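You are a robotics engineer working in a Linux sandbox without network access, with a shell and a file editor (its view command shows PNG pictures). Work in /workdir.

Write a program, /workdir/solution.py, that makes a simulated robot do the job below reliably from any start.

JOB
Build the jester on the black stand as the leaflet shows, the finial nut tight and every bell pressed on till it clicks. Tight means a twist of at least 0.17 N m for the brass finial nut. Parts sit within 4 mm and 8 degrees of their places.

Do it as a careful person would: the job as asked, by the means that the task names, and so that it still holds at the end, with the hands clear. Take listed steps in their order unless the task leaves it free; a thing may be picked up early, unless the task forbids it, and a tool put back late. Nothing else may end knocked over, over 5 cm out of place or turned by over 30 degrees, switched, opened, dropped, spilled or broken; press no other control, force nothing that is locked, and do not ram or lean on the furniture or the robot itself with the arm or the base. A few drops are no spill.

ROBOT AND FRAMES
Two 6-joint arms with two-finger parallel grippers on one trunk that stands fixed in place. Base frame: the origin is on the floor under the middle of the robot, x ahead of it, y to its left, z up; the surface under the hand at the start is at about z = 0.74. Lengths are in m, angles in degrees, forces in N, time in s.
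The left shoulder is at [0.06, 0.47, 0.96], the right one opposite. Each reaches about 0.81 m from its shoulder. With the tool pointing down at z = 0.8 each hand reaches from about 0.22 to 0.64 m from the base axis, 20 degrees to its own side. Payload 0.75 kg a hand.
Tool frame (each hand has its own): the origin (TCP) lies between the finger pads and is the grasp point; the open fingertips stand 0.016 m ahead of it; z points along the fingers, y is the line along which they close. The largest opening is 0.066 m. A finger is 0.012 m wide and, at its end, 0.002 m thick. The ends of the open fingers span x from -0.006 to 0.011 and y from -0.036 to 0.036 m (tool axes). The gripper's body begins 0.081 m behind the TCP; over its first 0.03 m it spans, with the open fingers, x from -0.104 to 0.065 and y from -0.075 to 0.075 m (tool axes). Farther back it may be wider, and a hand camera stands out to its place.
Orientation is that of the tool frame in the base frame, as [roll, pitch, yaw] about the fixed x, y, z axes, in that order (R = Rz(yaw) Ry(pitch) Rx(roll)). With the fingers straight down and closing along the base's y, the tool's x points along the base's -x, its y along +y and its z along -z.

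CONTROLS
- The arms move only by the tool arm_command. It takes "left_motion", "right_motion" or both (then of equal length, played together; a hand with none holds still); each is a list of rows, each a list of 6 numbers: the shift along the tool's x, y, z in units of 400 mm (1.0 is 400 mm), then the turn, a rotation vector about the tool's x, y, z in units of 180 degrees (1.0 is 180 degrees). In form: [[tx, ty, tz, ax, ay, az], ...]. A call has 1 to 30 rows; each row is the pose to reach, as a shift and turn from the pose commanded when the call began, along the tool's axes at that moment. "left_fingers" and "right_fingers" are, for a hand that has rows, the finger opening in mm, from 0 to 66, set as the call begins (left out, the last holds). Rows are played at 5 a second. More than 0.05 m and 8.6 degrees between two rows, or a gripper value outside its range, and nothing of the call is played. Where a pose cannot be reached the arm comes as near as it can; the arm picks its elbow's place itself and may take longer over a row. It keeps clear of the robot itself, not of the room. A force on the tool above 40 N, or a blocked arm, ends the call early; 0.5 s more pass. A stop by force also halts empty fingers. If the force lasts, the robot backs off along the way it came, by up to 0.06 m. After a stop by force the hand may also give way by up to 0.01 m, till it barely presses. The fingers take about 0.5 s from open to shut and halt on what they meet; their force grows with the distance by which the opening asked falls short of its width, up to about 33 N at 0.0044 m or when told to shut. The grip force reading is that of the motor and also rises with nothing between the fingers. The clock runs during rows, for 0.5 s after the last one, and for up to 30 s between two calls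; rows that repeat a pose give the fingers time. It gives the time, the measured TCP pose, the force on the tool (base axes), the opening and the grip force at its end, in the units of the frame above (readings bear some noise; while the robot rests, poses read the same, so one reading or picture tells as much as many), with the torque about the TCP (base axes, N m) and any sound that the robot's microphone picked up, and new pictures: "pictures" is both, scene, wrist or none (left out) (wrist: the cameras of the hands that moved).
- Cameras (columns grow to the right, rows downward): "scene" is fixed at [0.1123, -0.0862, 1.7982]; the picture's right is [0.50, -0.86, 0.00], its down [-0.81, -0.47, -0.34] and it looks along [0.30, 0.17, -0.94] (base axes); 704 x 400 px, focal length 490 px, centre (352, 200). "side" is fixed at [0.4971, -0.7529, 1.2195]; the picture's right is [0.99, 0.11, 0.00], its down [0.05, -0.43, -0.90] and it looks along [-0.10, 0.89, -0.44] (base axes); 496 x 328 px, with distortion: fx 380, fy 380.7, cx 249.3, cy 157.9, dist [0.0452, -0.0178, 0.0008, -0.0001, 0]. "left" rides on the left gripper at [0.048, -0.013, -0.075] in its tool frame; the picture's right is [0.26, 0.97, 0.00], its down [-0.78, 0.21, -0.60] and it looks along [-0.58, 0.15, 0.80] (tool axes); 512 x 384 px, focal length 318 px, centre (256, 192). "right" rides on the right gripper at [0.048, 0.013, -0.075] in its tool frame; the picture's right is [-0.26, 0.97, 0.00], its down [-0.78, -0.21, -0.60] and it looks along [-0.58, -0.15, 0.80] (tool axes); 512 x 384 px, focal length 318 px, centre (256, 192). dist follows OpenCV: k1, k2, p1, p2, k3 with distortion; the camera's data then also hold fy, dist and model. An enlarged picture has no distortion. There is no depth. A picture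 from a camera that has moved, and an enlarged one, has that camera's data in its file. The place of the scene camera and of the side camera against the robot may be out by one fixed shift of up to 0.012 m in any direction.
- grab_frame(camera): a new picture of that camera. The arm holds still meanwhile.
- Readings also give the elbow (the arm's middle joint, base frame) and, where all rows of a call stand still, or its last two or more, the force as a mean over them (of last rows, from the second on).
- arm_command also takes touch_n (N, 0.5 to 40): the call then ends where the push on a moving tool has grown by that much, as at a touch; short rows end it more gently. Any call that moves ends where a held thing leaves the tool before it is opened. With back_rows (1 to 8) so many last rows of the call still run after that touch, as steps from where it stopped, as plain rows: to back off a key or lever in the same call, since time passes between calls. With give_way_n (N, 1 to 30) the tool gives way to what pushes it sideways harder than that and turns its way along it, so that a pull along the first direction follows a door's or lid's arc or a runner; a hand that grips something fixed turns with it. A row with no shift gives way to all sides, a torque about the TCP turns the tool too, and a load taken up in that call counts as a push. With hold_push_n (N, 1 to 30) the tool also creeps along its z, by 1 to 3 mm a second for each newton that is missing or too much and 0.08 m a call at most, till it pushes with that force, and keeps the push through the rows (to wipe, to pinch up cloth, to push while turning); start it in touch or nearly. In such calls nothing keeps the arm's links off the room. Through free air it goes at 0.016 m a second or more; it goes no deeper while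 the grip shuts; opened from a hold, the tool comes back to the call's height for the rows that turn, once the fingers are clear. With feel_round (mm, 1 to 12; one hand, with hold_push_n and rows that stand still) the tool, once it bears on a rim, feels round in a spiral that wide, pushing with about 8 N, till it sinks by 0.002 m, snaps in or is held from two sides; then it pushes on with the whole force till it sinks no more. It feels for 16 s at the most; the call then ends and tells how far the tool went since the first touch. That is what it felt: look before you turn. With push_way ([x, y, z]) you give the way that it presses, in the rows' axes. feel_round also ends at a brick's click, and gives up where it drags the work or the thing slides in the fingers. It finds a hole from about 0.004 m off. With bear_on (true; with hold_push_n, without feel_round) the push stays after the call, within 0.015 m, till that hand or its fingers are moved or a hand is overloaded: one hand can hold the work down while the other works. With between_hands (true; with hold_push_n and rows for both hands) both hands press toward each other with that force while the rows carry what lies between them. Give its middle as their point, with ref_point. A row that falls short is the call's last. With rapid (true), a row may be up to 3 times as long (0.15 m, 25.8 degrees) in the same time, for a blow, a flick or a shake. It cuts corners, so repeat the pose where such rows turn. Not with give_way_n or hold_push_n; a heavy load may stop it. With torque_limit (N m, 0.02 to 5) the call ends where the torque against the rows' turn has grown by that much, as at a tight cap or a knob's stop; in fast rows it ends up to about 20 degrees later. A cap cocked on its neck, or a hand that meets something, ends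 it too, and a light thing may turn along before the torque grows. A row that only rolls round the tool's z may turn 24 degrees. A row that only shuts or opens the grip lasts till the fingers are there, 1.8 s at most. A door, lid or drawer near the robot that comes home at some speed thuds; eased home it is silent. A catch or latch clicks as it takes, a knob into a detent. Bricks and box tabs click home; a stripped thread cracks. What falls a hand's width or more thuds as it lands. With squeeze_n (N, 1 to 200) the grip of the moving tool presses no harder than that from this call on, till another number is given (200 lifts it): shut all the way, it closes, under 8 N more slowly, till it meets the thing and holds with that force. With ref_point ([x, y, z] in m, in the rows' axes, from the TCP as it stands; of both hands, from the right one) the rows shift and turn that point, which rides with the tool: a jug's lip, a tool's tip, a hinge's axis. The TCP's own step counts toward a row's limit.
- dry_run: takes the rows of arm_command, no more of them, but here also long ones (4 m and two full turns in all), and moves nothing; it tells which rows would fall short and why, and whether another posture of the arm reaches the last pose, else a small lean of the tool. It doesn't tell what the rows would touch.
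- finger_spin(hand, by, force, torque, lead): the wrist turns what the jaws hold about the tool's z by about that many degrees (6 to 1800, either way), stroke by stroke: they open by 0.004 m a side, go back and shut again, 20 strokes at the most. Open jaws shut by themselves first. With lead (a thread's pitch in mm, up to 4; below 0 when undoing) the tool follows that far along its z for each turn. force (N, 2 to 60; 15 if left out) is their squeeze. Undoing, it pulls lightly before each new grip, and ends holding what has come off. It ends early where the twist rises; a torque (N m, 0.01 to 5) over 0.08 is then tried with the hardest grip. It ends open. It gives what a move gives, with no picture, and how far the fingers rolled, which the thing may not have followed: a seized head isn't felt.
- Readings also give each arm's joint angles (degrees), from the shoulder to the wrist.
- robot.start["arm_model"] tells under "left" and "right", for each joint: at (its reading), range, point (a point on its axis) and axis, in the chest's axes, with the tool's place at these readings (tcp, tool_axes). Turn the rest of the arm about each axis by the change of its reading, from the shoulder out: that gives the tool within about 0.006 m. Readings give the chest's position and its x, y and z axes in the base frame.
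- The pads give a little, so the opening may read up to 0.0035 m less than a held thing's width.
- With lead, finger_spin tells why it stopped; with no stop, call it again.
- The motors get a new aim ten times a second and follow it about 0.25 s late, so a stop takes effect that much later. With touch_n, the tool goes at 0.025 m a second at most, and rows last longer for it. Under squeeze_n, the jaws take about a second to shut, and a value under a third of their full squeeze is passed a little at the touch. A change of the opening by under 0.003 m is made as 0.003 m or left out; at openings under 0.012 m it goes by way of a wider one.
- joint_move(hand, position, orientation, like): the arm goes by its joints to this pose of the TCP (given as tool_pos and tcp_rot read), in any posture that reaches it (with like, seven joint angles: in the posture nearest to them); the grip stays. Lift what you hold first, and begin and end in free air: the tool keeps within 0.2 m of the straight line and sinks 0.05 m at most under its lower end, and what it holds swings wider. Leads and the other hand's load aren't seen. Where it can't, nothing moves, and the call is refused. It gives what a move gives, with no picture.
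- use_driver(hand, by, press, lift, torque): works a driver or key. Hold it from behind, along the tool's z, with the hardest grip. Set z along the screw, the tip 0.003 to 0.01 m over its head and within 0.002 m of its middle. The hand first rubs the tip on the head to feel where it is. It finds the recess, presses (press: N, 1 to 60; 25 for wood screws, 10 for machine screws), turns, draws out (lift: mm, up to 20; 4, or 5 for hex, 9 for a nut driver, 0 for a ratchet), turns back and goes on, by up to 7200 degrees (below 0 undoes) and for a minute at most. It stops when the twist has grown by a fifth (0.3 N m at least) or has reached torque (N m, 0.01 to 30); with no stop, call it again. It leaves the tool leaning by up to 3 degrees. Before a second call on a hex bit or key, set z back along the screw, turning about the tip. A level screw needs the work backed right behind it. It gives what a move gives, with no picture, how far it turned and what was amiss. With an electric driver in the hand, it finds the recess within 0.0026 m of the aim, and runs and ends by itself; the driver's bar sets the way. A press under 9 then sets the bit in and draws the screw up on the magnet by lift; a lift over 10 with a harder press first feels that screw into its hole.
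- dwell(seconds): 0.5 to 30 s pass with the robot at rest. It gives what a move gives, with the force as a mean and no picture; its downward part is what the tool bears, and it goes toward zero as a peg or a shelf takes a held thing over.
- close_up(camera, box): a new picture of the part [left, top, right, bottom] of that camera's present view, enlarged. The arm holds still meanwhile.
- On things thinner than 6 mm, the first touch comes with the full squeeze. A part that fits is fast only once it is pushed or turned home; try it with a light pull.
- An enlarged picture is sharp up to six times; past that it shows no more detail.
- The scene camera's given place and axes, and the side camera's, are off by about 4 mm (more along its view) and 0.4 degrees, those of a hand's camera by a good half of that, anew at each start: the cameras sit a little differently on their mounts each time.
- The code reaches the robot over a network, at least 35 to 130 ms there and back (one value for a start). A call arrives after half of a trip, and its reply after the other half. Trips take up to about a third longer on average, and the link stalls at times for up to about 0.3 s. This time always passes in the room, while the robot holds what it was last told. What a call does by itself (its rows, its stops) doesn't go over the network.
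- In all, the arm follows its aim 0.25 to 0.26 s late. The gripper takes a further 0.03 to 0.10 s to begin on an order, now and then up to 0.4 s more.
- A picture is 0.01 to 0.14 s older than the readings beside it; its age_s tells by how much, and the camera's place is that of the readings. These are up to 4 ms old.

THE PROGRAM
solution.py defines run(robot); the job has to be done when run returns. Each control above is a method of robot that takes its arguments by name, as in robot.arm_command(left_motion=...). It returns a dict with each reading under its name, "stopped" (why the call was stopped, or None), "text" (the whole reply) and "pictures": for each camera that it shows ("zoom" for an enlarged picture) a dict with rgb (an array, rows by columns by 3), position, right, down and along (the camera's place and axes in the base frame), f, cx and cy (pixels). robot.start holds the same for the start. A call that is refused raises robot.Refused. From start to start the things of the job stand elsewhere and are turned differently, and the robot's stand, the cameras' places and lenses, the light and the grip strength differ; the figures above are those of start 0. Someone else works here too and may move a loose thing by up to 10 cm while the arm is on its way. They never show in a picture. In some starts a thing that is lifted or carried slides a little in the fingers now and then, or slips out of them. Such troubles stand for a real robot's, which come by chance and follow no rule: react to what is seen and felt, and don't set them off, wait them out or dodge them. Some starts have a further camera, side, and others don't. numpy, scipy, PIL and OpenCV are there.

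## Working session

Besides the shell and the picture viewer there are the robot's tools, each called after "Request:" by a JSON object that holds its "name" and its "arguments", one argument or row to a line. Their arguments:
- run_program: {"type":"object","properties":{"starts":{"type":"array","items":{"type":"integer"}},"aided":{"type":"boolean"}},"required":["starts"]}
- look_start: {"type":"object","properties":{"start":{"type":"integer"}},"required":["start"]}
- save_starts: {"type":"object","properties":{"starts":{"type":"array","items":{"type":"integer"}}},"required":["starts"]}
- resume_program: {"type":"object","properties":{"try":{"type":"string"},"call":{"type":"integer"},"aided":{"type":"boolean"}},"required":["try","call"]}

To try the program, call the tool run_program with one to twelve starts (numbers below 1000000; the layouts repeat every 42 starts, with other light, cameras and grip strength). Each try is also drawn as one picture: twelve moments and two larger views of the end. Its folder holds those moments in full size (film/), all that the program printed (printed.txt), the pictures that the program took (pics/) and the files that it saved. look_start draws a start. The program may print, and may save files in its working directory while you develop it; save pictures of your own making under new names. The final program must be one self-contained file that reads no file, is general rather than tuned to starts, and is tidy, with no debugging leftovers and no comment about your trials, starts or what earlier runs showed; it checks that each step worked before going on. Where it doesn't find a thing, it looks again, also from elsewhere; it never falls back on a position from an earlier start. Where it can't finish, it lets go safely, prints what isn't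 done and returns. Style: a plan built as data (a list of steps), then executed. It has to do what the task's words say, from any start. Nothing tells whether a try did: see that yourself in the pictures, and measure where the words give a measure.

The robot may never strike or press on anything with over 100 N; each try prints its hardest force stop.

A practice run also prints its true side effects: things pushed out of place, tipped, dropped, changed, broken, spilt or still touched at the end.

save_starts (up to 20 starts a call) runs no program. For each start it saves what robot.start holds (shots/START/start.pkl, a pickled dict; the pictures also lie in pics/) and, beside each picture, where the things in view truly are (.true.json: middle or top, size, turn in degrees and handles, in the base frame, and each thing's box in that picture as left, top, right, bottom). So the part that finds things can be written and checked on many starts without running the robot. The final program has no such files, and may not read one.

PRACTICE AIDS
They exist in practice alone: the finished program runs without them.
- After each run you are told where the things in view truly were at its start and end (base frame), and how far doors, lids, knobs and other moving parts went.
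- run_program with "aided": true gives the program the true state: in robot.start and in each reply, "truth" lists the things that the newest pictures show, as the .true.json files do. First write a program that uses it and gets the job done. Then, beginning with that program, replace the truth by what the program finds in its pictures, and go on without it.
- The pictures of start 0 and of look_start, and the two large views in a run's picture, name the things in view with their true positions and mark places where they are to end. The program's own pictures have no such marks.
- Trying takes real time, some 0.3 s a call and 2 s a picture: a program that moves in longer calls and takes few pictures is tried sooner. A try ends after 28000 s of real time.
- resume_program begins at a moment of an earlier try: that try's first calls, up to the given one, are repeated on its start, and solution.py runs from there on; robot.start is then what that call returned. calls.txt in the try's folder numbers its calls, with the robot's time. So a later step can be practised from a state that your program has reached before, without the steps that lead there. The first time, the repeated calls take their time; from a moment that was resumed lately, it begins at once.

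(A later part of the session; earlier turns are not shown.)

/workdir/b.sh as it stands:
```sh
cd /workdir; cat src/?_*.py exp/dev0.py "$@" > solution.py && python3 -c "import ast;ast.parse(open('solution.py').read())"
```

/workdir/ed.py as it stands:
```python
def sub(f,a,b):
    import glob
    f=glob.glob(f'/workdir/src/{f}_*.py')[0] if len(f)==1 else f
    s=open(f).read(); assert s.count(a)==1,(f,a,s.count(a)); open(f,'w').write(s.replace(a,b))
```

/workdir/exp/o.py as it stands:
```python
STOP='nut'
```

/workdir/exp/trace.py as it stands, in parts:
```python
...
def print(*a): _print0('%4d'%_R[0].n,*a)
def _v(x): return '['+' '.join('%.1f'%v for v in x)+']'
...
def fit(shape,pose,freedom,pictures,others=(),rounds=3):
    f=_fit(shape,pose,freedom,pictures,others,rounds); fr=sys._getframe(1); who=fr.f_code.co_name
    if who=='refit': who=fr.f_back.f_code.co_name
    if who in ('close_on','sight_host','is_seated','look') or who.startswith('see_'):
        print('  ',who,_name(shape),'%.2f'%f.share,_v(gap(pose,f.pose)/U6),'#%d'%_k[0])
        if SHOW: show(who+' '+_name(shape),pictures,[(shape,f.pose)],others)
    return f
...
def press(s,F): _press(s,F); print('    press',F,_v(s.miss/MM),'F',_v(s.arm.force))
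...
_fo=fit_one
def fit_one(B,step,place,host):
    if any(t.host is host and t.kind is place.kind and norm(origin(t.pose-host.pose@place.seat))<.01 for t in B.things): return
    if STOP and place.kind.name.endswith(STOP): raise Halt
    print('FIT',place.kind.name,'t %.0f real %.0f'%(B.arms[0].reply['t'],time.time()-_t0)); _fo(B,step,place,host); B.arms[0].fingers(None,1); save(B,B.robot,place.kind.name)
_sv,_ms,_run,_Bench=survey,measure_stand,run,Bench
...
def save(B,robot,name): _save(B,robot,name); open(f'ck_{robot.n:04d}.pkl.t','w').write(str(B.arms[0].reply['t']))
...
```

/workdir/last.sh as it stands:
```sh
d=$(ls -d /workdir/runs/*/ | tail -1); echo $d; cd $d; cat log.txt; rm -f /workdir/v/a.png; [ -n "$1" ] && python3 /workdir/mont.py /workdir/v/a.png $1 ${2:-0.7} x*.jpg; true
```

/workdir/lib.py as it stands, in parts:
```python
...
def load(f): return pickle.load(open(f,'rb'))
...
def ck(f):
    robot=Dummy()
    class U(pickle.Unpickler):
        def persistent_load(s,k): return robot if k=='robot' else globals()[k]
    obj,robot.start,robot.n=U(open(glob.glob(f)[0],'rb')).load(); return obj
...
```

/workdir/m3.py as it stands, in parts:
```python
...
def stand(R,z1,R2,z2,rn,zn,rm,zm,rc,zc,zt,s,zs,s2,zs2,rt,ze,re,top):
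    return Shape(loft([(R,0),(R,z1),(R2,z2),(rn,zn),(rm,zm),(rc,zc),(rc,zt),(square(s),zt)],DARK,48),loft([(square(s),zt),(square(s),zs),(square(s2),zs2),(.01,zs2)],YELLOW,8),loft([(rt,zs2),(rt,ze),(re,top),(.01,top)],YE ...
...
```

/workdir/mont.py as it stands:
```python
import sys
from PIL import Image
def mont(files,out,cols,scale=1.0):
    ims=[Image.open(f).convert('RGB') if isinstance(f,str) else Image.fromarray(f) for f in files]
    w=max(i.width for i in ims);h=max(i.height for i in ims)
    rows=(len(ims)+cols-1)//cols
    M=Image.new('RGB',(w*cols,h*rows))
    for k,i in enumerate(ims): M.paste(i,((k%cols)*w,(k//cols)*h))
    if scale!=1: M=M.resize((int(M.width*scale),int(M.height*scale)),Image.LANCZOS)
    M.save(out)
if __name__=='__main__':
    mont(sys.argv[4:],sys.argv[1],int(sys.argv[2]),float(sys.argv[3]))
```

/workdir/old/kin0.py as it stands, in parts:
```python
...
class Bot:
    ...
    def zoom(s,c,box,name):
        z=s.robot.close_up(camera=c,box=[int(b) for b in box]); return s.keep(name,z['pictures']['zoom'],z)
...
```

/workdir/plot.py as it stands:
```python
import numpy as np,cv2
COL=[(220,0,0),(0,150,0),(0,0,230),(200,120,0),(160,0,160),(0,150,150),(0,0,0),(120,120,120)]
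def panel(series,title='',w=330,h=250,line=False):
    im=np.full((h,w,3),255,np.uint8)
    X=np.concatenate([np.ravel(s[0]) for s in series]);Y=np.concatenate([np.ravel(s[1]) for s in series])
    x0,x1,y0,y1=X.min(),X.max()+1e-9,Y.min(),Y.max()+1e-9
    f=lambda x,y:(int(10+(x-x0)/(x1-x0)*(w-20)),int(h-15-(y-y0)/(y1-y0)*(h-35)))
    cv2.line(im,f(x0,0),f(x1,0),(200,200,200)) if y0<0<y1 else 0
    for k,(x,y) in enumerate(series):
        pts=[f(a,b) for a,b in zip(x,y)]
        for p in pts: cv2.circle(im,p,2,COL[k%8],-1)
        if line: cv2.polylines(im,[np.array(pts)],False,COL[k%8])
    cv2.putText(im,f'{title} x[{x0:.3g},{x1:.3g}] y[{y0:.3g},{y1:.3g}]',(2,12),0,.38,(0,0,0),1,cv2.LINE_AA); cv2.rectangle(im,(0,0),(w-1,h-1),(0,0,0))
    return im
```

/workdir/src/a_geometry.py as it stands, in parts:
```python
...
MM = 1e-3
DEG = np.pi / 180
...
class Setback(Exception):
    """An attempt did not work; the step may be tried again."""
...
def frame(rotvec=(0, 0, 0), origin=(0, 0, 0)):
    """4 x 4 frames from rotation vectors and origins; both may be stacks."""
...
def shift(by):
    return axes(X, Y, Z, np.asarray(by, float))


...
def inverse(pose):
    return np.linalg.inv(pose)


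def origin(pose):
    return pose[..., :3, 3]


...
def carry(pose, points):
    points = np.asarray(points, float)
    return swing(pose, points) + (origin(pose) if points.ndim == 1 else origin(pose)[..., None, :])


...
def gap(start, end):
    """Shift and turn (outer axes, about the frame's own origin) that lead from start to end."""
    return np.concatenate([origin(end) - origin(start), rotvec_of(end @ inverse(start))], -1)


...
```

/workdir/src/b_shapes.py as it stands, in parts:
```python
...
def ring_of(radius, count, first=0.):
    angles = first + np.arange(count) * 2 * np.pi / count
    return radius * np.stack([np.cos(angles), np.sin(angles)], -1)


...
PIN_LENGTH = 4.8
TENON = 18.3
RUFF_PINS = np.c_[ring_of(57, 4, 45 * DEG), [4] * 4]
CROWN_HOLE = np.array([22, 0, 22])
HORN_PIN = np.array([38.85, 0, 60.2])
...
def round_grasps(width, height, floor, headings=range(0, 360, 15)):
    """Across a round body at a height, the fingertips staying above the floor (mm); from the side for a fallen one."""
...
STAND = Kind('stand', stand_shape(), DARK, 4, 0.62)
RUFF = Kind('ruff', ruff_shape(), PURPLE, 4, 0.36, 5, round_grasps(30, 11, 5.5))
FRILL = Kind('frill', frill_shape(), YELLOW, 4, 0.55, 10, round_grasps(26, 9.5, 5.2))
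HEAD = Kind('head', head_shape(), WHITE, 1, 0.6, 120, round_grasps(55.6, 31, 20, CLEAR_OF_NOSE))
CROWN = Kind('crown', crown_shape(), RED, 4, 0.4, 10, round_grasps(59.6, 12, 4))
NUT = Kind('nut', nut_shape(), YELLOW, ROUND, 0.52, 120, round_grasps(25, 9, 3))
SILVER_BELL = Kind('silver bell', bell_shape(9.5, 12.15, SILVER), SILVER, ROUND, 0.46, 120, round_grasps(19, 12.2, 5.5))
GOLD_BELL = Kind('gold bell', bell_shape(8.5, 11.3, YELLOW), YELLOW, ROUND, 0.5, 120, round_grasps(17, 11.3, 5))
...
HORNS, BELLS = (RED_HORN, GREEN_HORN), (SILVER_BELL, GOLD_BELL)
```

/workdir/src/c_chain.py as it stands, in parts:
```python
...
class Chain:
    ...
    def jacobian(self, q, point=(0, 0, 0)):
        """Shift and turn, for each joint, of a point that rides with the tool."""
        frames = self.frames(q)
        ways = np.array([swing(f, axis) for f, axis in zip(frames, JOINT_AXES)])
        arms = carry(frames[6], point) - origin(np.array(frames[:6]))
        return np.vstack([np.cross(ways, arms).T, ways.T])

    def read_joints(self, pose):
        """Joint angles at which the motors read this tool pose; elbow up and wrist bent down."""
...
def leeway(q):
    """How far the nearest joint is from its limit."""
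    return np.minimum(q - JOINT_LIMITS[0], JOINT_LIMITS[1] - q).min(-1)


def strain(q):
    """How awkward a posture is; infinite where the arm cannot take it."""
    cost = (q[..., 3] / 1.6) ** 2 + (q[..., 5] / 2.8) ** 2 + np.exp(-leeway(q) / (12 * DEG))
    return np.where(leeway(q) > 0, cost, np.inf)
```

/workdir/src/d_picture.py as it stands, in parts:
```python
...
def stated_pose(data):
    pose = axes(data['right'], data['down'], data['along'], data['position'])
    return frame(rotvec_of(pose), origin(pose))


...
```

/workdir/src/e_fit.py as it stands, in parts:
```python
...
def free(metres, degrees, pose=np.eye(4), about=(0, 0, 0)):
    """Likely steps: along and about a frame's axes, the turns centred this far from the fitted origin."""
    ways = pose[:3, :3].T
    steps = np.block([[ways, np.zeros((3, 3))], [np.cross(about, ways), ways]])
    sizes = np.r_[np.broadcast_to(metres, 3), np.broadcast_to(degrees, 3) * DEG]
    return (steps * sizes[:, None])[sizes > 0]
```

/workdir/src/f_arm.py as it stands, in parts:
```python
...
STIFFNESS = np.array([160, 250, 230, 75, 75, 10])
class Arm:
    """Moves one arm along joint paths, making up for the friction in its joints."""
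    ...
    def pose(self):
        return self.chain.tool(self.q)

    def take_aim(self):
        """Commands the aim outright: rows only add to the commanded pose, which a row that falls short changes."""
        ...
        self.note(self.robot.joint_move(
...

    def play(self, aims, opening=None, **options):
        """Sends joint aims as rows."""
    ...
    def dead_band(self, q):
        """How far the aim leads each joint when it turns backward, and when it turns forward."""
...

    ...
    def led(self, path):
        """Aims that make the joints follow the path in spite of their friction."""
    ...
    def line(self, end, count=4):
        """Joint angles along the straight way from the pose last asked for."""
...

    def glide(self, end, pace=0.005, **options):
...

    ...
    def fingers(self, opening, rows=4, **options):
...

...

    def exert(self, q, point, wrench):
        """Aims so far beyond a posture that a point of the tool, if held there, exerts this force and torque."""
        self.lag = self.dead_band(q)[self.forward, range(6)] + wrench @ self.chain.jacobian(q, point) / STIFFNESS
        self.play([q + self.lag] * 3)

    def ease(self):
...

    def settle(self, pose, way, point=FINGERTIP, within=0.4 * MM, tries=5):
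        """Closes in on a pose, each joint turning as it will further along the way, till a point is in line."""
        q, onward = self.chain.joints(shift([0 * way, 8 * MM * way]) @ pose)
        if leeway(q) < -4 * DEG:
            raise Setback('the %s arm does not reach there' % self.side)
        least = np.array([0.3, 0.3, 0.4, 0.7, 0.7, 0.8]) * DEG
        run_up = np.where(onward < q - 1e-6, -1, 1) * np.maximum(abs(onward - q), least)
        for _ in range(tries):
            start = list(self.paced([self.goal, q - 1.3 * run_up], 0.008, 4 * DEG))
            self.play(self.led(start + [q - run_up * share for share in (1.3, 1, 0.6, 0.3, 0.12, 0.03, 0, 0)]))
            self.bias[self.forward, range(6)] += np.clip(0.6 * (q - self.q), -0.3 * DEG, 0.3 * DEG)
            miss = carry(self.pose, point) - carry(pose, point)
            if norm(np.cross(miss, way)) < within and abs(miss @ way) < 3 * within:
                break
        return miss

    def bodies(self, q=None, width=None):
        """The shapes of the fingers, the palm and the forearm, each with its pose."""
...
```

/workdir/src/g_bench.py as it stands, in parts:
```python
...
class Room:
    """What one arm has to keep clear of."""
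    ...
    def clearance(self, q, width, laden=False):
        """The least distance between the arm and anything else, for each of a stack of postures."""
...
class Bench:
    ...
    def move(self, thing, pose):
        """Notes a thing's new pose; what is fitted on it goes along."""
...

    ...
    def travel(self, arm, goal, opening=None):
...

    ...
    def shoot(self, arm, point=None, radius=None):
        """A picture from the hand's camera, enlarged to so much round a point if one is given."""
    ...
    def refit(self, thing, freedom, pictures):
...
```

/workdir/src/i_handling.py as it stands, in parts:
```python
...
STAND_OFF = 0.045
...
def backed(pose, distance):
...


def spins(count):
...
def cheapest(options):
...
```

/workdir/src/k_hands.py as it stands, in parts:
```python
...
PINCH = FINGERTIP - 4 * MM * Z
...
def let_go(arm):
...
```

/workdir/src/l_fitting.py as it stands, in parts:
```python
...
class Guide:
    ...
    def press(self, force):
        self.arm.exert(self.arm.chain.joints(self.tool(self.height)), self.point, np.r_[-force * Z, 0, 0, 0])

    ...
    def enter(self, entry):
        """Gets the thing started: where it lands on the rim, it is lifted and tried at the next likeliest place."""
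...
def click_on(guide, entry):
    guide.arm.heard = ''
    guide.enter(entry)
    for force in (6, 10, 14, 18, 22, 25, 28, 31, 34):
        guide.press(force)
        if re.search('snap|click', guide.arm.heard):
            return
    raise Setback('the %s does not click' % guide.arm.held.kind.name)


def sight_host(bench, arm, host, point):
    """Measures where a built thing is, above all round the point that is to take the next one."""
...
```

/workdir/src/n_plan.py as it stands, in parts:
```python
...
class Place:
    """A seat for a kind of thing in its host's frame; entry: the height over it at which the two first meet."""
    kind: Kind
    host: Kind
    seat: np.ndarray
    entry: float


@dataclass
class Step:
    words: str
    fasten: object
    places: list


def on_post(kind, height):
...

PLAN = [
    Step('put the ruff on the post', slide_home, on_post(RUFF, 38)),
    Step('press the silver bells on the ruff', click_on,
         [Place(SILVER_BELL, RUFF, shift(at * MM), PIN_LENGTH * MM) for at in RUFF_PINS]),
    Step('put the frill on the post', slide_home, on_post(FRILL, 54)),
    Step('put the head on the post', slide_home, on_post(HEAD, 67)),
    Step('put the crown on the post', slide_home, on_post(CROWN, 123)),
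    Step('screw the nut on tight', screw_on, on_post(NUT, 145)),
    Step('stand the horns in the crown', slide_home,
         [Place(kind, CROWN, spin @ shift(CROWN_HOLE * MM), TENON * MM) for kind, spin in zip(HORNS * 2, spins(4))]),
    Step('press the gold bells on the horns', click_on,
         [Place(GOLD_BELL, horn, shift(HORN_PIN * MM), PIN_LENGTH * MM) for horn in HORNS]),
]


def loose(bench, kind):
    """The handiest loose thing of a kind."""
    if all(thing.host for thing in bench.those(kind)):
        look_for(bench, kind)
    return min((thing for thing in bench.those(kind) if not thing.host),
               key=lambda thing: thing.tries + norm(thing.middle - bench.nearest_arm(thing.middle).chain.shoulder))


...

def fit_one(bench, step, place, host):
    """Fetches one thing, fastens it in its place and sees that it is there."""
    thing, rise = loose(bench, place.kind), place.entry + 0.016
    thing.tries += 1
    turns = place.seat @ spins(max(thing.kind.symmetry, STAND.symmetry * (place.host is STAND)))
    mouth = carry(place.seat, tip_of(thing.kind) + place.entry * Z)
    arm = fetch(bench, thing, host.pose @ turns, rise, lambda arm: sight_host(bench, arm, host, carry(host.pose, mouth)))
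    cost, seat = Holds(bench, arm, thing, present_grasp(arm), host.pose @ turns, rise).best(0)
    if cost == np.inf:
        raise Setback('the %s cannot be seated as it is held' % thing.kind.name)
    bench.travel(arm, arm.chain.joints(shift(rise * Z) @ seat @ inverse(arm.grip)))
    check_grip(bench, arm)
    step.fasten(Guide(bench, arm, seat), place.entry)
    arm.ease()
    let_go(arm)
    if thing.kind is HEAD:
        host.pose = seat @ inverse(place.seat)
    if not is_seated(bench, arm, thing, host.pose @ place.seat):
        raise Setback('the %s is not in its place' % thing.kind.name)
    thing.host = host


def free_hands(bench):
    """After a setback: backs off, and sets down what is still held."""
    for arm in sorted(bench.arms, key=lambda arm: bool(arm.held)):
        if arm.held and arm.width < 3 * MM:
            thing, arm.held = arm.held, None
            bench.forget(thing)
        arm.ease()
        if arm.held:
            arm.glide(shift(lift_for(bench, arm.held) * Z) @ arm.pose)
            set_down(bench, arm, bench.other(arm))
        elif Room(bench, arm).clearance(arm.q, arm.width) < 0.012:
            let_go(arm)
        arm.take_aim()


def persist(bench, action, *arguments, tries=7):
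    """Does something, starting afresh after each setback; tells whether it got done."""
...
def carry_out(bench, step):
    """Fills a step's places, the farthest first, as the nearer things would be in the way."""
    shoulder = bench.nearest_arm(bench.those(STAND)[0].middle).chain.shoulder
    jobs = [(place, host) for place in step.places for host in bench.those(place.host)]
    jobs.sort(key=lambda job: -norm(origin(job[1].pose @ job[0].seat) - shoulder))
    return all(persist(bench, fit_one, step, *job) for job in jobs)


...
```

```bash
cd /workdir; cat > src/m_nut.py <<'EOF'


# ---------------------------------------------------------------- the nut

LEAD = 1 * MM / (2 * np.pi)
TIGHT = 0.25
TURNING_GRASPS = round_grasps(25, 9.5, 4.5, [0])


class Turner:
    """Turns the nut about the post's axis in strokes, the hand leaning if it cannot stand upright there."""

    def __init__(self, bench, arm):
        self.bench, self.arm = bench, arm
        (self.stand,), (self.crown,), (self.nut,) = map(bench.those, (STAND, CROWN, NUT))
        room, angles, options = Room(bench, arm, bench.bodies(self.nut)), np.arange(0, -720, -7.5) * DEG, []
        for grasp in TURNING_GRASPS:
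            lean = abs(grasp.frame[0, 2])
            self.grasp = shift(-grasp.frame[0, 3] * (lean < 0.01) * X) @ grasp.frame
            q = self.joints(angles)
            costs = np.where((leeway(q) > 4 * DEG) & (room.clearance(q, grasp.opening) > MM), strain(q), np.inf)
            for count in (25, 19, 14, 10, 7):
                means = np.lib.stride_tricks.sliding_window_view(costs, count).mean(1)
                options.append((0.5 * means.min() + 4 * lean + 30 / count, self.grasp, angles[means.argmin():][:count]))
        self.cost, self.grasp, self.angles = cheapest(options)

    def tools(self, angles, heights=0.):
        return shift(origin(self.nut.pose) + np.multiply.outer(heights, Z)) @ turn(Z, angles) @ self.grasp

    def joints(self, angles, heights=0.):
        return self.arm.chain.joints(self.tools(angles, heights))

    def look(self):
        """Sees where the crown is now; returns the nut's height over it."""
        bench, crown, nut = self.bench, self.crown, self.nut
        picture = bench.shoot(self.arm, origin(nut.pose), 0.036)
        seen = bench.refit(crown, free([1.2 * MM, 1.2 * MM, 0], 0), [picture])
        if seen.share < 0.45 * CROWN.clarity:
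            raise Setback('the crown is not where it was')
        bench.move(self.stand, seen.pose @ inverse(crown.pose) @ self.stand.pose)
        nut.pose = shift(np.r_[crown.pose[:2, 3], nut.pose[2, 3]])
        nut.pose = bench.refit(nut, free([0, 0, 0.6 * MM], 0), [picture]).pose
        return nut.pose[2, 3] - crown.pose[2, 3] - CROWN_HOLE[2] * MM

    def grip(self, squeeze):
        """Takes hold of the nut at the start of a stroke; returns how far it still has to go down."""
        height = self.look()
        self.arm.settle(self.tools(self.angles[0]), -Z, within=0.6 * MM)
        self.arm.fingers(0, 6, squeeze_n=squeeze)
        if self.arm.width < 18 * MM:
            raise Setback('the fingers missed the nut')
        return height

    def turn(self, angles):
        """Turns through the angles; returns the twist that the motors then bear, their friction included."""
        arm = self.arm
        angles = np.r_[angles, angles[-1], angles[-1] - DEG]
        path = self.joints(angles, LEAD * (angles - self.angles[0]))
        arm.play(arm.led(path[:-1]))
        return -arm.wrench @ gap(*arm.chain.tool(path[-2:], true=False)) / DEG

    def turn_back(self):
        arm = self.arm
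        arm.fingers(TURNING_GRASPS.opening[0], 3, squeeze_n=200)
        arm.learn(arm.goal)
        arm.play(arm.led(self.joints(self.angles[::-1], MM)))
        arm.take_aim()

    def run_down(self):
        """Turns with a light grip until the fingers slip on the seated nut; returns the twist of free turning."""
        descent = LEAD * np.ptp(self.angles)
        twists, to_go = [], np.inf
        while to_go > -0.3 * MM:
            height = self.grip(7)
            to_go = (min(height, to_go) if height < 0.8 * MM else height) - descent
            twists.append(self.turn(self.angles[:1] - 4 * DEG))
            self.turn(self.angles[1:])
            self.turn_back()
            if len(twists) * descent > 10 * MM:
                raise Setback('the nut does not go down')
        return np.median(twists)

    def tighten(self, free_twist):
        for _ in range(4):
            self.grip(200)
            twists = [0, 0]
            for angle in np.arange(*self.angles[[0, -1]], -1.5 * DEG):
                twists.append(self.turn([angle]) - free_twist)
                if np.median(twists[-3:]) > TIGHT:
                    return print('The nut is tight with %.2f N m' % np.median(twists[-3:]))
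            self.turn_back()
        raise Setback('the nut does not get tight')


def screw_tight(bench, place, stand):
    turner = min((Turner(bench, arm) for arm in bench.arms), key=lambda turner: turner.cost)
    if turner.cost == np.inf:
        raise Setback('neither hand has room to turn the nut')
    arm = turner.arm
    sight_host(bench, arm, turner.crown, origin(stand.pose @ place.seat))
    tool = turner.tools(turner.angles[0])
    bench.travel(arm, arm.chain.joints(backed(tool, STAND_OFF)), TURNING_GRASPS.opening[0])
    arm.glide(backed(tool, 3 * MM))
    turner.tighten(turner.run_down())
    let_go(arm)
EOF
python3 - <<'EOF'
from ed import sub
sub('f',"""            self.bias[self.forward, range(6)] += np.clip(0.6 * (q - self.q), -0.3 * DEG, 0.3 * DEG)
""","""            self.learn(q)
""")
sub('f',"""    def settle(self""",'''    def learn(self, q):
        """Corrects the dead band by how far the free arm has stopped from a posture."""
        self.bias[self.forward, range(6)] += np.clip(0.6 * (q - self.q), -0.3 * DEG, 0.3 * DEG)

    def settle(self''')
sub('f','''    def exert(self, q, point, wrench):
        """Aims so far beyond a posture that a point of the tool, if held there, exerts this force and torque."""
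        self.lag = self.dead_band(q)[self.forward, range(6)] + wrench @ self.chain.jacobian(q, point) / STIFFNESS
        self.play([q + self.lag] * 3)
''','''    def exert(self, q, point, forces):
        """Aims so far beyond a posture that a point of the tool, if held there, exerts these forces in turn."""
        lags = self.dead_band(q)[self.forward, range(6)] + forces @ self.chain.jacobian(q, point)[:3] / STIFFNESS
        self.lag = lags[-1]
        self.play(q + lags)
''')
sub('l',"np.r_[-force * Z, 0, 0, 0])","np.outer([-force] * 3, Z))")
sub('l','''    guide.arm.heard = ''
    guide.enter(entry)
    for force in (6, 10, 14, 18, 22, 25, 28, 31, 34):
        guide.press(force)
        if re.search('snap|click', guide.arm.heard):
            return
    raise Setback('the %s does not click' % guide.arm.held.kind.name)
''','''    """Presses ever harder, rocking the bell: its host tips under the push, and it only clicks when in line."""
    arm = guide.arm
    arm.heard = ''
    guide.enter(entry)
    for force, rocking in ((7, 0), (11, 0), (14, 0), (17, 0), (17, 4), (20, 0), (20, 5), (23, 5), (26, 6), (29, 6), (32, 7)):
        sideways = np.r_[ring_of(rocking, 8 * (rocking > 0)), np.zeros((2, 2))]
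        arm.exert(arm.q, PINCH, np.c_[sideways, [-force] * len(sideways)])
        if re.search('snap|click', arm.heard):
            return
    raise Setback('the %s does not click' % arm.held.kind.name)
''')
sub('l',"ring_of(rocking, 8 * (rocking > 0))","ring_of(rocking, 8 if rocking else 1)")
sub('n',"""    entry: float

""","""    entry: float
    fasten: object = slide_home

""")
s=open('src/n_plan.py').read()
a=s.index("PLAN = ["); b=s.index("def loose(")
s=s[:a]+s[b:]
plan='''PLAN = [
    Step('put the ruff on the post', fit_one, on_post(RUFF, 38)),
    Step('press the silver bells on the ruff', fit_one,
         [Place(SILVER_BELL, RUFF, shift(at * MM), PIN_LENGTH * MM, click_on) for at in RUFF_PINS]),
    Step('put the frill on the post', fit_one, on_post(FRILL, 54)),
    Step('put the head on the post', fit_one, on_post(HEAD, 67)),
    Step('put the crown on the post', fit_one, on_post(CROWN, 123)),
    Step('set the nut on the thread', fit_one, on_post(NUT, 151)),
    Step('screw the nut tight', screw_tight, on_post(NUT, 145)),
    Step('stand the horns in the crown', fit_one,
         [Place(kind, CROWN, spin @ shift(CROWN_HOLE * MM), TENON * MM) for kind, spin in zip(HORNS * 2, spins(4))]),
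    Step('press the gold bells on the horns', fit_one,
         [Place(GOLD_BELL, horn, shift(HORN_PIN * MM), PIN_LENGTH * MM, click_on) for horn in HORNS]),
]


'''
s=s.replace("def free_hands(",plan+"def free_hands(")
open('src/n_plan.py','w').write(s)
sub('n',"    fasten: object\n    places","    action: object\n    places")
sub('n',"def fit_one(bench, step, place, host):","def fit_one(bench, place, host):")
sub('n',"step.fasten(","place.fasten(")
sub('n',"persist(bench, fit_one, step, *job)","persist(bench, step.action, *job)")
sub('exp/trace.py',"def fit_one(B,step,place,host):","def fit_one(B,place,host):")
sub('exp/trace.py',"_fo(B,step,place,host); B.arms[0].fingers(None,1); save(B,B.robot,place.kind.name)","""_fo(B,place,host); B.arms[0].fingers(None,1); save(B,B.robot,place.kind.name)
_st=screw_tight
def screw_tight(B,place,host):
    if not getattr(B,'tight',0): print('SCREW t %.0f real %.0f'%(B.arms[0].reply['t'],time.time()-_t0)); _st(B,place,host); B.tight=1; B.arms[0].fingers(None,1); save(B,B.robot,'tight')
for _s in PLAN: _s.action=globals()[_s.action.__name__]
_tt=Turner.turn; _tw=[]
def _turn(s,a):
    r=_tt(s,a)
    if len(a)>1: print('   stroke %.0f lean %.0f h %.2f tw %.2f %.2f'%(np.ptp(s.angles)/DEG,np.arcsin(s.grasp[0,2])/DEG,(s.nut.pose[2,3]-s.crown.pose[2,3])/MM-22,_tw[-1],r),_v(gap(s.tools(a[-1]),s.arm.pose)[:3]/MM),_v(origin(s.nut.pose)/MM)); _tw.clear()
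    else: _tw.append(r)
    return r
Turner.turn=_turn
_tg=Turner.tighten
def _tighten(s,f):
    try: _tg(s,f)
    finally: print('   twists over %.2f:'%f,' '.join('%.0f'%(100*(t-f)) for t in _tw))
Turner.tighten=_tighten
_ex=Arm.exert
def _exert(s,q,p,F):
    m=carry(s.pose,PINCH); _ex(s,q,p,F)
    if sys._getframe(1).f_code.co_name!='press': print('    push',_v(F[0]),_v((carry(s.pose,PINCH)-m)/MM),'F',_v(s.force))
Arm.exert=_exert""")
sub('exp/trace.py',"'is_seated','look')","'is_seated')")
EOF
echo "STOP='gold bell'" > exp/o.py; sh b.sh exp/trace.py exp/o.py
```

```text
(no output)
```

Request:
{"name": "resume_program", "arguments": {
  "try": "019_start7",
  "call": 706,
  "aided": true
}}

```text
start 7: the program ran to its end; ended at 2371 s after 525 calls; force stops 0; side effects: js horn0 is still touched; picture: runs/025_start7/film.png
truly, at the start (base frame, m): black jester stand middle [0.456, 0.098, 0.827], turned -46.0 degrees; purple ruff middle [0.506, 0.313, 0.757], turned -46.0 degrees; yellow frill middle [0.426, 0.488, 0.755], turned -81.0 degrees; masked jester head middle [0.359, 0.325, 0.777], turned -46.0 degrees; harlequin crown middle [0.368, 0.234, 0.76], turned -71.0 degrees; red horn middle [0.522, -0.068, 0.796], turned -1.0 degrees; green horn middle [0.576, -0.039, 0.756], turned -52.0 degrees; red horn middle [0.592, 0.028, 0.753], turned 68.0 degrees; green horn middle [0.573, -0.163, 0.756], turned -48.0 degrees; brass finial nut middle [0.332, 0.491, 0.762], turned 100.0 degrees; silver bell middle [0.496, -0.357, 0.749], turned 91.0 degrees; gold bell middle [0.416, -0.217, 0.759], turned -69.0 degrees; silver bell middle [0.308, -0.072, 0.76], turned 3.0 degrees; gold bell middle [0.337, -0.023, 0.759], turned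 -89.0 degrees; silver bell middle [0.298, -0.153, 0.76], turned 83.0 degrees; gold bell middle [0.313, 0.063, 0.759], turned 103.0 degrees
truly, at the end (base frame, m): black jester stand middle [0.45, 0.102, 0.827], turned -49.0 degrees; purple ruff middle [0.45, 0.102, 0.795], turned -138.0 degrees; yellow frill middle [0.45, 0.102, 0.809], turned 131.0 degrees; masked jester head middle [0.45, 0.102, 0.844], turned -49.0 degrees; harlequin crown middle [0.45, 0.102, 0.883], turned -140.0 degrees; red horn middle [0.29, -0.632, 1.07], turned -56.0 degrees; green horn middle [0.576, -0.039, 0.756], turned -52.0 degrees; red horn middle [0.592, 0.029, 0.752], turned 67.0 degrees; green horn middle [0.573, -0.163, 0.756], turned -48.0 degrees; brass finial nut middle [0.45, 0.102, 0.907], turned 47.0 degrees; silver bell middle [0.393, 0.105, 0.802], turned 148.0 degrees; gold bell middle [0.416, -0.217, 0.759], turned -69.0 degrees; silver bell middle [0.453, 0.159, 0.802], turned 29.0 degrees; gold bell middle [0.337, -0.023, 0.759], turned -89.0 degrees; silver bell middle [0.507, 0.099, 0.802], turned 69.0 degrees; gold bell middle [0.313, 0.063, 0.759], turned 103.0 degrees
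```

```bash
cd /workdir; sh last.sh | sed -n '/FIT nut/,$p' | cut -c1-220
```

```text
 764 FIT nut t 1433 real 97
 772    inspect nut 0.46 [332.6 492.0 762.7] moved 1.9 tilt 0 #7
 780    sight_host stand 0.44 [0.1 0.0 0.0 0.0 0.0 -0.0] #8
 780    sight_host stand 0.29 [-0.2 0.0 0.2 0.0 0.0 -0.0] #9
 780   take left nut cost 0.0 w 25/35 lean 0 tilt 0 [0.0 0.0 7.0]
 785    close_on nut 0.40 [0.0 0.0 0.0 0.0 -0.1 -0.1] #10
 794    shut w 23.8 [-0.8 -0.0 -0.4]
 797    grip 0.46 [-0.0 -0.4 0.1 -0.2 0.1 0.1] w 23.8 #11
 800    grip 0.36 [0.1 -0.1 -0.1 0.2 0.1 -0.1] w 23.8 #12
 805    sink [-0.3 0.2 6.8] -> [0.1 -0.4 0.6] True F [1.6 -1.1 3.3] lean 0
 806    sink [0.1 -0.4 0.6] -> [0.1 -0.4 0.5] True F [1.8 -1.0 2.9] lean 0
 807     press 6 [-0.1 -0.2 -0.3] F [7.3 -6.1 16.2]
 808     press 12 [-0.2 -0.0 -0.7] F [9.5 -8.1 19.8]
 820    is_seated nut 0.34 [0.2 -0.1 -0.1 -0.2 0.0 1.3] #13
 821 CHECKPOINT 821 nut
 821 Done: set the nut on the thread
 821 SCREW t 1537 real 201
 829    sight_host crown 0.37 [0.3 -0.4 -0.5 -0.2 -0.1 0.0] #14
 829    sight_host crown 0.57 [-0.2 -0.1 0.3 -0.0 -0.0 0.0] #15
 839    stroke 180 lean 0 h 6.28 tw 0.04 0.09 [-0.3 -0.0 -3.3] [453.7 103.9 900.2]
 847    stroke 180 lean 0 h 5.95 tw 0.03 0.07 [-0.4 0.2 -2.1] [453.7 103.7 899.9]
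 856    stroke 180 lean 0 h 5.16 tw 0.07 0.05 [-1.1 -0.8 0.8] [453.7 103.9 899.1]
 865    stroke 180 lean 0 h 4.59 tw 0.01 0.04 [-0.9 -1.0 -3.6] [453.8 104.1 898.5]
 875    stroke 180 lean 0 h 3.95 tw 0.02 0.04 [-1.0 -1.0 -3.4] [453.5 104.1 897.9]
 884    stroke 180 lean 0 h 3.60 tw 0.03 0.07 [-1.3 -1.0 -2.8] [453.1 103.8 897.5]
 893    stroke 180 lean 0 h 3.15 tw 0.07 0.05 [-1.3 -0.7 -2.8] [453.2 103.8 897.1]
 903    stroke 180 lean 0 h 2.59 tw 0.03 0.02 [-1.3 -1.2 -2.8] [452.8 103.9 896.5]
 913    stroke 180 lean 0 h 2.23 tw 0.02 0.07 [-1.0 -0.6 -5.0] [452.7 103.5 896.2]
 921    stroke 180 lean 0 h 1.79 tw 0.04 0.04 [-1.8 -1.1 -0.0] [452.6 103.6 895.7]
 931    stroke 180 lean 0 h 1.15 tw 0.01 0.02 [-1.4 -1.6 -3.5] [452.4 103.8 895.1]
 940    stroke 180 lean 0 h 0.67 tw 0.01 0.10 [-1.8 -1.3 -3.4] [452.5 103.5 894.6]
 952    stroke 180 lean 0 h 0.18 tw 0.07 0.08 [-1.0 -1.0 -1.7] [452.1 103.6 894.1]
1003 The nut is tight with 0.26 N m
1003    twists over 0.03: -6 14 11 15 14 23 19 21 24 18 18 16 16 20 18 18 20 16 16 14 19 21 19 22 23 21 22 23 20 19 18 21 22 16 26 21 21 22 14 20 26 28
1006 CHECKPOINT 1006 tight
1006 Done: screw the nut tight
1006 FIT red horn t 1940 real 793
1016    inspect red horn 0.61 [524.8 -66.6 796.1] moved 2.3 tilt 2 #16
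1024    sight_host crown 0.38 [0.0 0.7 -0.7 0.1 0.2 -3.9] #17
1024    sight_host crown 0.51 [-0.1 -0.1 0.1 -0.0 0.0 0.0] #18
1024   take right red horn cost 0.5 w 14/24 lean 44 tilt 38 [15.6 0.1 34.3]
1029    close_on red horn 0.56 [0.5 0.1 -0.2 0.4 -0.4 -0.1] #19
1034    shut w 14.4 [2.4 0.0 -0.7]
1037    grip 0.51 [-0.9 0.2 -0.0 -6.7 -2.9 0.4] w 14.0 #20
1040    grip 0.54 [0.2 0.0 -0.2 -0.9 0.1 -0.4] w 14.0 #21
1048     press 6 [-3.1 -1.9 14.2] F [2.3 2.6 -0.5]
1048    sink [0.1 -0.1 20.5] -> [-3.1 -1.9 14.2] False F [2.3 2.6 -0.5] lean 36
1050    grip 0.50 [0.5 0.0 -0.4 -2.0 -3.3 -0.4] w 14.0 #22
1054     press 6 [-0.5 -0.8 17.8] F [0.8 2.1 0.2]
1054    sink [1.6 0.7 21.3] -> [-0.5 -0.8 17.8] False F [0.8 2.1 0.2] lean 33
1056    grip 0.52 [0.2 0.0 -0.1 -0.2 -0.1 -0.2] w 14.0 #23
1063     press 6 [0.8 -1.1 24.0] F [-0.9 -2.1 0.0]
1063    sink [2.1 1.1 19.1] -> [0.8 -1.1 24.0] False F [-0.9 -2.1 0.0] lean 33
1065    grip 0.53 [0.0 -0.0 -0.0 -0.1 0.2 -0.2] w 14.0 #24
1068     press 6 [0.7 -0.8 15.2] F [4.2 5.6 0.9]
1070     press 6 [-0.1 1.3 18.3] F [-1.6 -2.5 -0.0]
1070    sink [1.6 2.8 20.1] -> [-0.1 1.3 18.3] False F [-1.6 -2.5 -0.0] lean 33
1072    grip 0.53 [0.0 0.0 0.1 0.3 1.7 -0.1] w 14.0 #25
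1078     press 6 [2.0 1.7 18.4] F [6.2 9.5 3.3]
1078    sink [2.3 2.3 21.6] -> [2.0 1.7 18.4] False F [6.2 9.5 3.3] lean 35
1080    grip 0.52 [-0.1 -0.0 0.0 -0.3 1.2 0.0] w 14.0 #26
1084     press 6 [1.6 0.1 18.8] F [4.4 6.3 2.5]
1084    sink [1.6 0.9 19.9] -> [1.6 0.1 18.8] False F [4.4 6.3 2.5] lean 35
1086    grip 0.54 [-0.1 -0.0 0.1 0.1 0.3 0.1] w 14.0 #27
1093     press 6 [-1.7 -0.5 17.1] F [1.1 0.6 0.7]
1093    sink [0.1 1.4 18.7] -> [-1.7 -0.5 17.1] False F [1.1 0.6 0.7] lean 35
1095    grip 0.52 [0.2 0.0 -0.1 0.2 -1.2 -0.3] w 14.0 #28
1099     press 6 [-1.2 -1.3 18.0] F [-4.5 -8.0 -2.6]
1099    sink [1.0 2.2 21.6] -> [-1.2 -1.3 18.0] False F [-4.5 -8.0 -2.6] lean 34
1101    grip 0.53 [-0.0 -0.0 -0.0 -0.1 0.1 -0.0] w 14.0 #29
1108     press 6 [-0.8 1.1 19.9] F [-2.5 -4.7 -1.6]
1108    sink [1.1 2.3 20.2] -> [-0.8 1.1 19.9] False F [-2.5 -4.7 -1.6] lean 34
1110    grip 0.52 [0.1 0.0 -0.0 -0.0 0.1 -0.0] w 14.0 #30
1118     press 6 [1.0 -1.2 19.2] F [2.9 3.7 1.0]
1118    sink [2.2 1.9 22.1] -> [1.0 -1.2 19.2] False F [2.9 3.7 1.0] lean 34
1120    grip 0.53 [-0.0 -0.0 0.1 -0.1 0.8 0.0] w 14.0 #31
1127     press 6 [2.3 3.0 18.7] F [9.4 14.0 6.4]
1127    sink [1.6 2.5 18.9] -> [2.3 3.0 18.7] False F [9.4 14.0 6.4] lean 35
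1129    grip 0.54 [0.0 -0.0 -0.0 -0.1 0.7 0.1] w 14.0 #32
1136     press 6 [0.0 -1.1 19.3] F [-0.2 -0.6 -0.2]
1136    sink [0.5 1.9 20.5] -> [0.0 -1.1 19.3] False F [-0.2 -0.6 -0.2] lean 35
1138    grip 0.53 [-0.1 -0.0 0.2 0.1 0.9 0.1] w 14.0 #33
1138 Setback: the red horn does not go on
1138   free_hands
1141 Setback: the right arm does not reach there
1141   free_hands
1144 Setback: the right arm does not reach there
1144   free_hands
1147 Setback: the right arm does not reach there
1147 FIT red horn t 2209 real 1152
1156    inspect red horn 0.54 [595.0 30.6 752.1] moved 1.1 tilt 78 #34
1156 Setback: neither hand can bring the red horn to its place
1156   free_hands
1159 Setback: the right arm does not reach there
1159   free_hands
1162 Setback: the right arm does not reach there
1162   free_hands
1165 Setback: the right arm does not reach there
1165 FIT red horn t 2249 real 1262
1165    inspect red horn 0.00 [477.0 75.8 934.9] moved 0.0 tilt 1 #35
1165 Setback: the left arm has no free way
1165   free_hands
1168 Setback: the right arm does not reach there
1168   free_hands
1171 Setback: the right arm does not reach there
1171   free_hands
1174 Setback: the right arm does not reach there
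1174 FIT red horn t 2258 real 1289
1182    inspect red horn 0.54 [595.1 30.6 752.2] moved 0.1 tilt 78 #36
1182 Setback: neither hand can bring the red horn to its place
1182   free_hands
1185 Setback: the right arm does not reach there
1185   free_hands
1188 Setback: the right arm does not reach there
1188   free_hands
1191 Setback: the right arm does not reach there
1191 FIT red horn t 2296 real 1396
1191    inspect red horn 0.00 [476.9 76.0 934.9] moved 0.0 tilt 1 #37
1191 Setback: the left arm has no free way
1191   free_hands
1194 Setback: the right arm does not reach there
1194   free_hands
1197 Setback: the right arm does not reach there
1197   free_hands
1200 Setback: the right arm does not reach there
1200 FIT red horn t 2306 real 1415
1208    inspect red horn 0.55 [595.1 30.7 752.3] moved 0.2 tilt 78 #38
1208 Setback: neither hand can bring the red horn to its place
1208   free_hands
1211 Setback: the right arm does not reach there
1211   free_hands
1214 Setback: the right arm does not reach there
1214   free_hands
1217 Setback: the right arm does not reach there
1217 FIT red horn t 2343 real 1506
1217    inspect red horn 0.00 [476.8 76.0 934.8] moved 0.0 tilt 1 #39
1217 Setback: the left arm has no free way
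1217   free_hands
1220 Setback: the right arm does not reach there
1220   free_hands
1223 Setback: the right arm does not reach there
1223   free_hands
1226 Setback: the right arm does not reach there
1231 Not done: stand the horns in the crown
1231 Not done: press the gold bells on the horns
1231 END real 1555
```

```bash
cd /workdir; python3 mont.py v/a.png 3 0.9 runs/025_start7/x0{20,21,22,26,27,32}_*.jpg; python3 - <<'EOF'
from lib import *
B=ck('/workdir/runs/025_start7/ck_1006.pkl'); a=B.arms[1]
print(a.bias/DEG, B.arms[0].bias/DEG)
for f in sorted(glob.glob('runs/025_start7/pics/*zoom.json'))[-26:-8]:
    d=json.load(open(f)); print(f[-14:],a.chain.read_joints(stated_pose(d)@inverse(a.chain.mount))/DEG)
EOF
```

```text
[[ 0.04  0.    0.25 -0.22 -0.36 -0.21]
 [-0.03 -0.33  0.29  0.35  0.    0.1 ]] [[-0.12  0.   -0.18 -0.4  -0.02 -0.31]
 [-0.13 -0.3   0.05  0.21  0.07  0.14]]
/796_zoom.json [65.54 75.9  11.22  1.53 93.01 61.57]
/799_zoom.json [ 55.14  64.21  11.22   1.78 105.07 117.2 ]
/820_zoom.json [ 60.46  64.47  11.22 -11.32 120.66 110.5 ]
/824_zoom.json [ 64.28  61.96  11.22 -19.99  84.91  59.88]
/829_zoom.json [ 77.39  76.31  11.22 -15.59 120.35  29.35]
/833_zoom.json [72.64 74.72 11.22  5.75 74.38 47.28]
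/837_zoom.json [ 55.38  63.98  11.22   1.45 125.06 105.58]
/841_zoom.json [ 62.46  62.07  11.22 -18.56 104.02   5.94]
/846_zoom.json [73.45 75.7  11.22  1.4  93.98 44.16]
/859_zoom.json [73.43 76.56 11.22  1.6  93.01 43.95]
/862_zoom.json [ 54.69  64.51  11.22   2.5  104.79  70.22]
/878_zoom.json [ 55.35  67.69  11.22   1.77 141.97  61.74]
/882_zoom.json [ 63.34  60.28  11.22 -19.41  86.3   58.45]
/887_zoom.json [ 61.75  66.36  11.22 -18.75 127.03 108.44]
/891_zoom.json [ 65.87  48.89  42.39 -30.9   62.53  71.31]
/897_zoom.json [ 54.88  65.47  11.22   1.93 104.09 -19.3 ]
/906_zoom.json [ 54.92  65.46  11.22   1.55 102.97 -19.24]
/914_zoom.json [ 54.88  65.52  11.22   1.41 103.38 -19.63]
```

View /workdir/v/a.png

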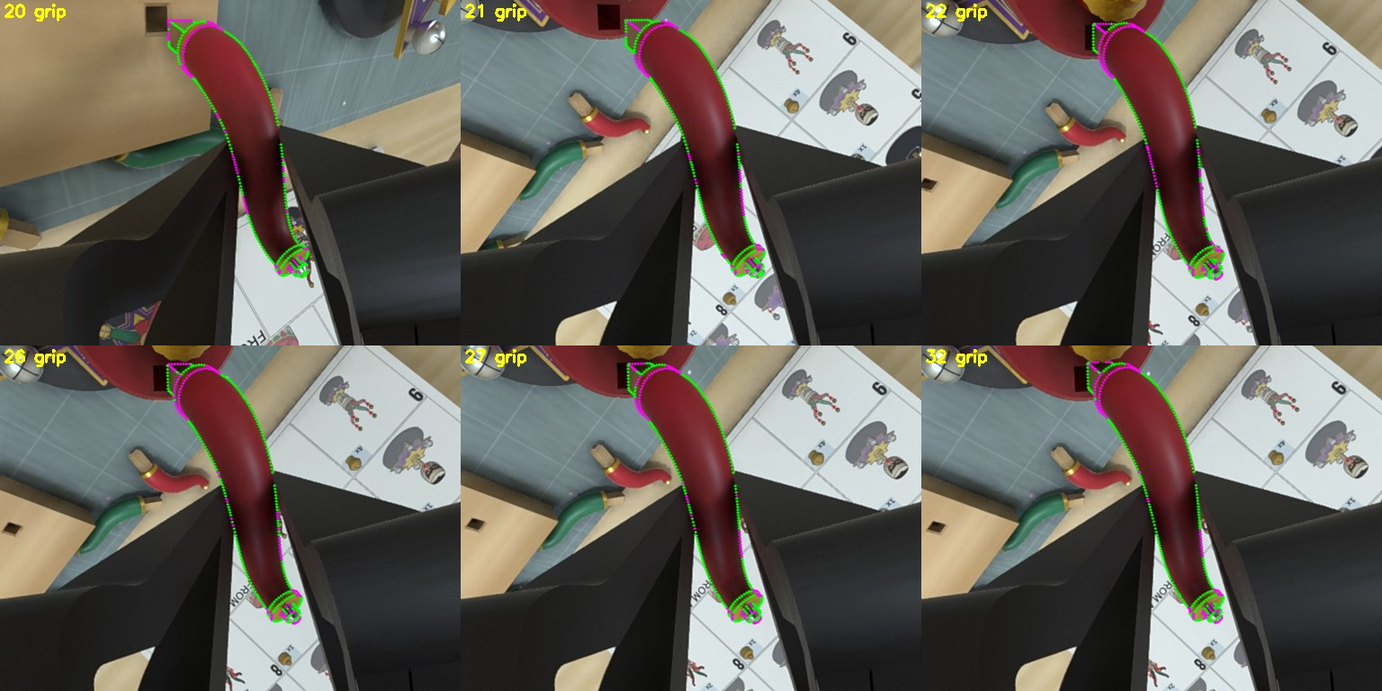

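```bash
cd /workdir; python3 - <<'EOF'
from lib import *
B=ck('/workdir/runs/025_start7/ck_1006.pkl'); a=B.arms[1]
fs=sorted(glob.glob('runs/025_start7/pics/*zoom.json'),key=lambda f:int(os.path.basename(f).split('_')[0]))
for f in fs:
    k=int(os.path.basename(f).split('_')[0])
    if 1008<k<1075: d=json.load(open(f)); print(k,a.chain.read_joints(stated_pose(d)@inverse(a.chain.mount))/DEG,d['f'])
ims=[cv2.resize(cv2.imread(f'runs/025_start7/pics/{k}_zoom.png')[:140,130:330],None,fx=2.3,fy=2.3,interpolation=cv2.INTER_CUBIC) for k in (1037,1040,1080)]
cv2.imwrite('v/a.png',np.hstack(ims))
EOF
```

```text
1010 [ 54.96  65.88  11.22   1.44 102.75 -19.27] 617.7
1022 [ 55.    65.96  11.22   1.55 102.68 -18.91] 617.7[ WARN:0@0.519] global loadsave.cpp:275 findDecoder imread_('runs/025_start7/pics/1037_zoom.png'): can't open/read file: check file path/integrity
Traceback (most recent call last):
  File "<stdin>", line 7, in <module>
TypeError: 'NoneType' object is not subscriptable
```

View /workdir/v/a.png

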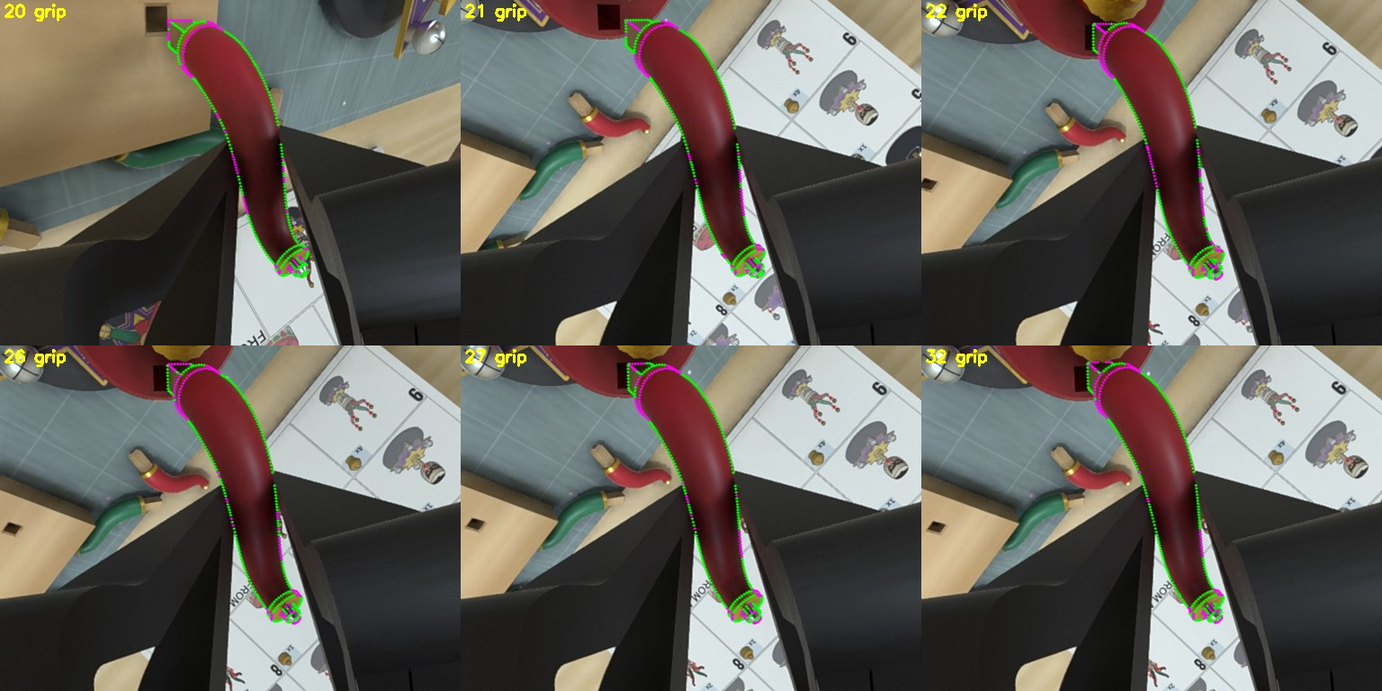

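```bash
cd /workdir; wc -l runs/025_start7/calls.txt; tail -2 runs/025_start7/calls.txt; sed -n '1004,1052p' runs/025_start7/calls.txt | tr '\n' ';'; ls runs/025_start7/pics | grep png | sed 's/.png//' | sort -n | tr '\n' ' '
```

```text
1231 runs/025_start7/calls.txt
1230 2369.9 s arm_command
1231 2370.6 s joint_move
1004 1935.5 s arm_command;1005 1939.1 s arm_command;1006 1939.8 s arm_command;1007 1945.5 s arm_command;1008 1946.2 s joint_move;1009 1952.8 s arm_command;1010 1953.6 s joint_move;1011 1953.6 s grab_frame;1012 1953.7 s close_up;1013 1958.4 s arm_command;1014 1959.2 s joint_move;1015 1959.2 s grab_frame;1016 1959.3 s close_up;1017 1967.6 s arm_command;1018 1968.4 s joint_move;1019 1968.4 s grab_frame;1020 1968.6 s close_up;1021 1974.8 s arm_command;1022 1975.6 s joint_move;1023 1975.6 s grab_frame;1024 1975.7 s close_up;1025 1977.5 s arm_command;1026 1984.1 s arm_command;1027 1984.9 s joint_move;1028 1984.9 s grab_frame;1029 1985.0 s close_up;1030 1986.8 s arm_command;1031 1989.2 s arm_command;1032 1991.7 s arm_command;1033 1992.7 s arm_command;1034 1994.9 s arm_command;1035 1997.5 s arm_command;1036 1998.4 s arm_command;1037 1998.5 s close_up;1038 2007.1 s arm_command;1039 2008.1 s joint_move;1040 2008.1 s close_up;1041 2010.5 s arm_command;1042 2012.9 s arm_command;1043 2015.3 s arm_command;1044 2017.6 s arm_command;1045 2020.0 s arm_command;1046 2021.8 s arm_command;1047 2023.5 s arm_command;1048 2024.7 s arm_command;1049 2026.7 s arm_command;1050 2026.7 s close_up;1051 2031.1 s arm_command;1052 2033.6 s arm_command;769_left 770_zoom 773_left 774_zoom 777_left 778_zoom 781_left 782_zoom 786_left 787_zoom 796_zoom 799_zoom 819_left 820_zoom 823_left 824_zoom 828_left 829_zoom 832_left 833_zoom 836_left 837_zoom 840_left 841_zoom 845_left 846_zoom 859_zoom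 862_zoom 877_left 878_zoom 881_left 882_zoom 886_left 887_zoom 890_left 891_zoom 897_zoom 906_zoom 914_zoom 923_zoom 933_zoom 943_zoom 952_zoom 961_zoom 972_zoom 982_zoom 990_zoom 1000_zoom 1010_zoom 1022_zoom 1078_right 1079_zoom 1082_right 1083_zoom 1086_right 1087_zoom 1090_right 1091_zoom 1095_right 1096_zoom 1104_zoom 1107_zoom 1117_zoom 1124_zoom 1133_zoom 1140_zoom 1148_zoom 1154_zoom 1163_zoom 1169_zoom 1178_zoom 1189_zoom 1198_zoom 1207_zoom 1220_left 1221_zoom 1224_left 1225_zoom 1247_left 1248_zoom 1251_left 1252_zoom 1273_left 1274_zoom 1277_left 1278_zoom 
```

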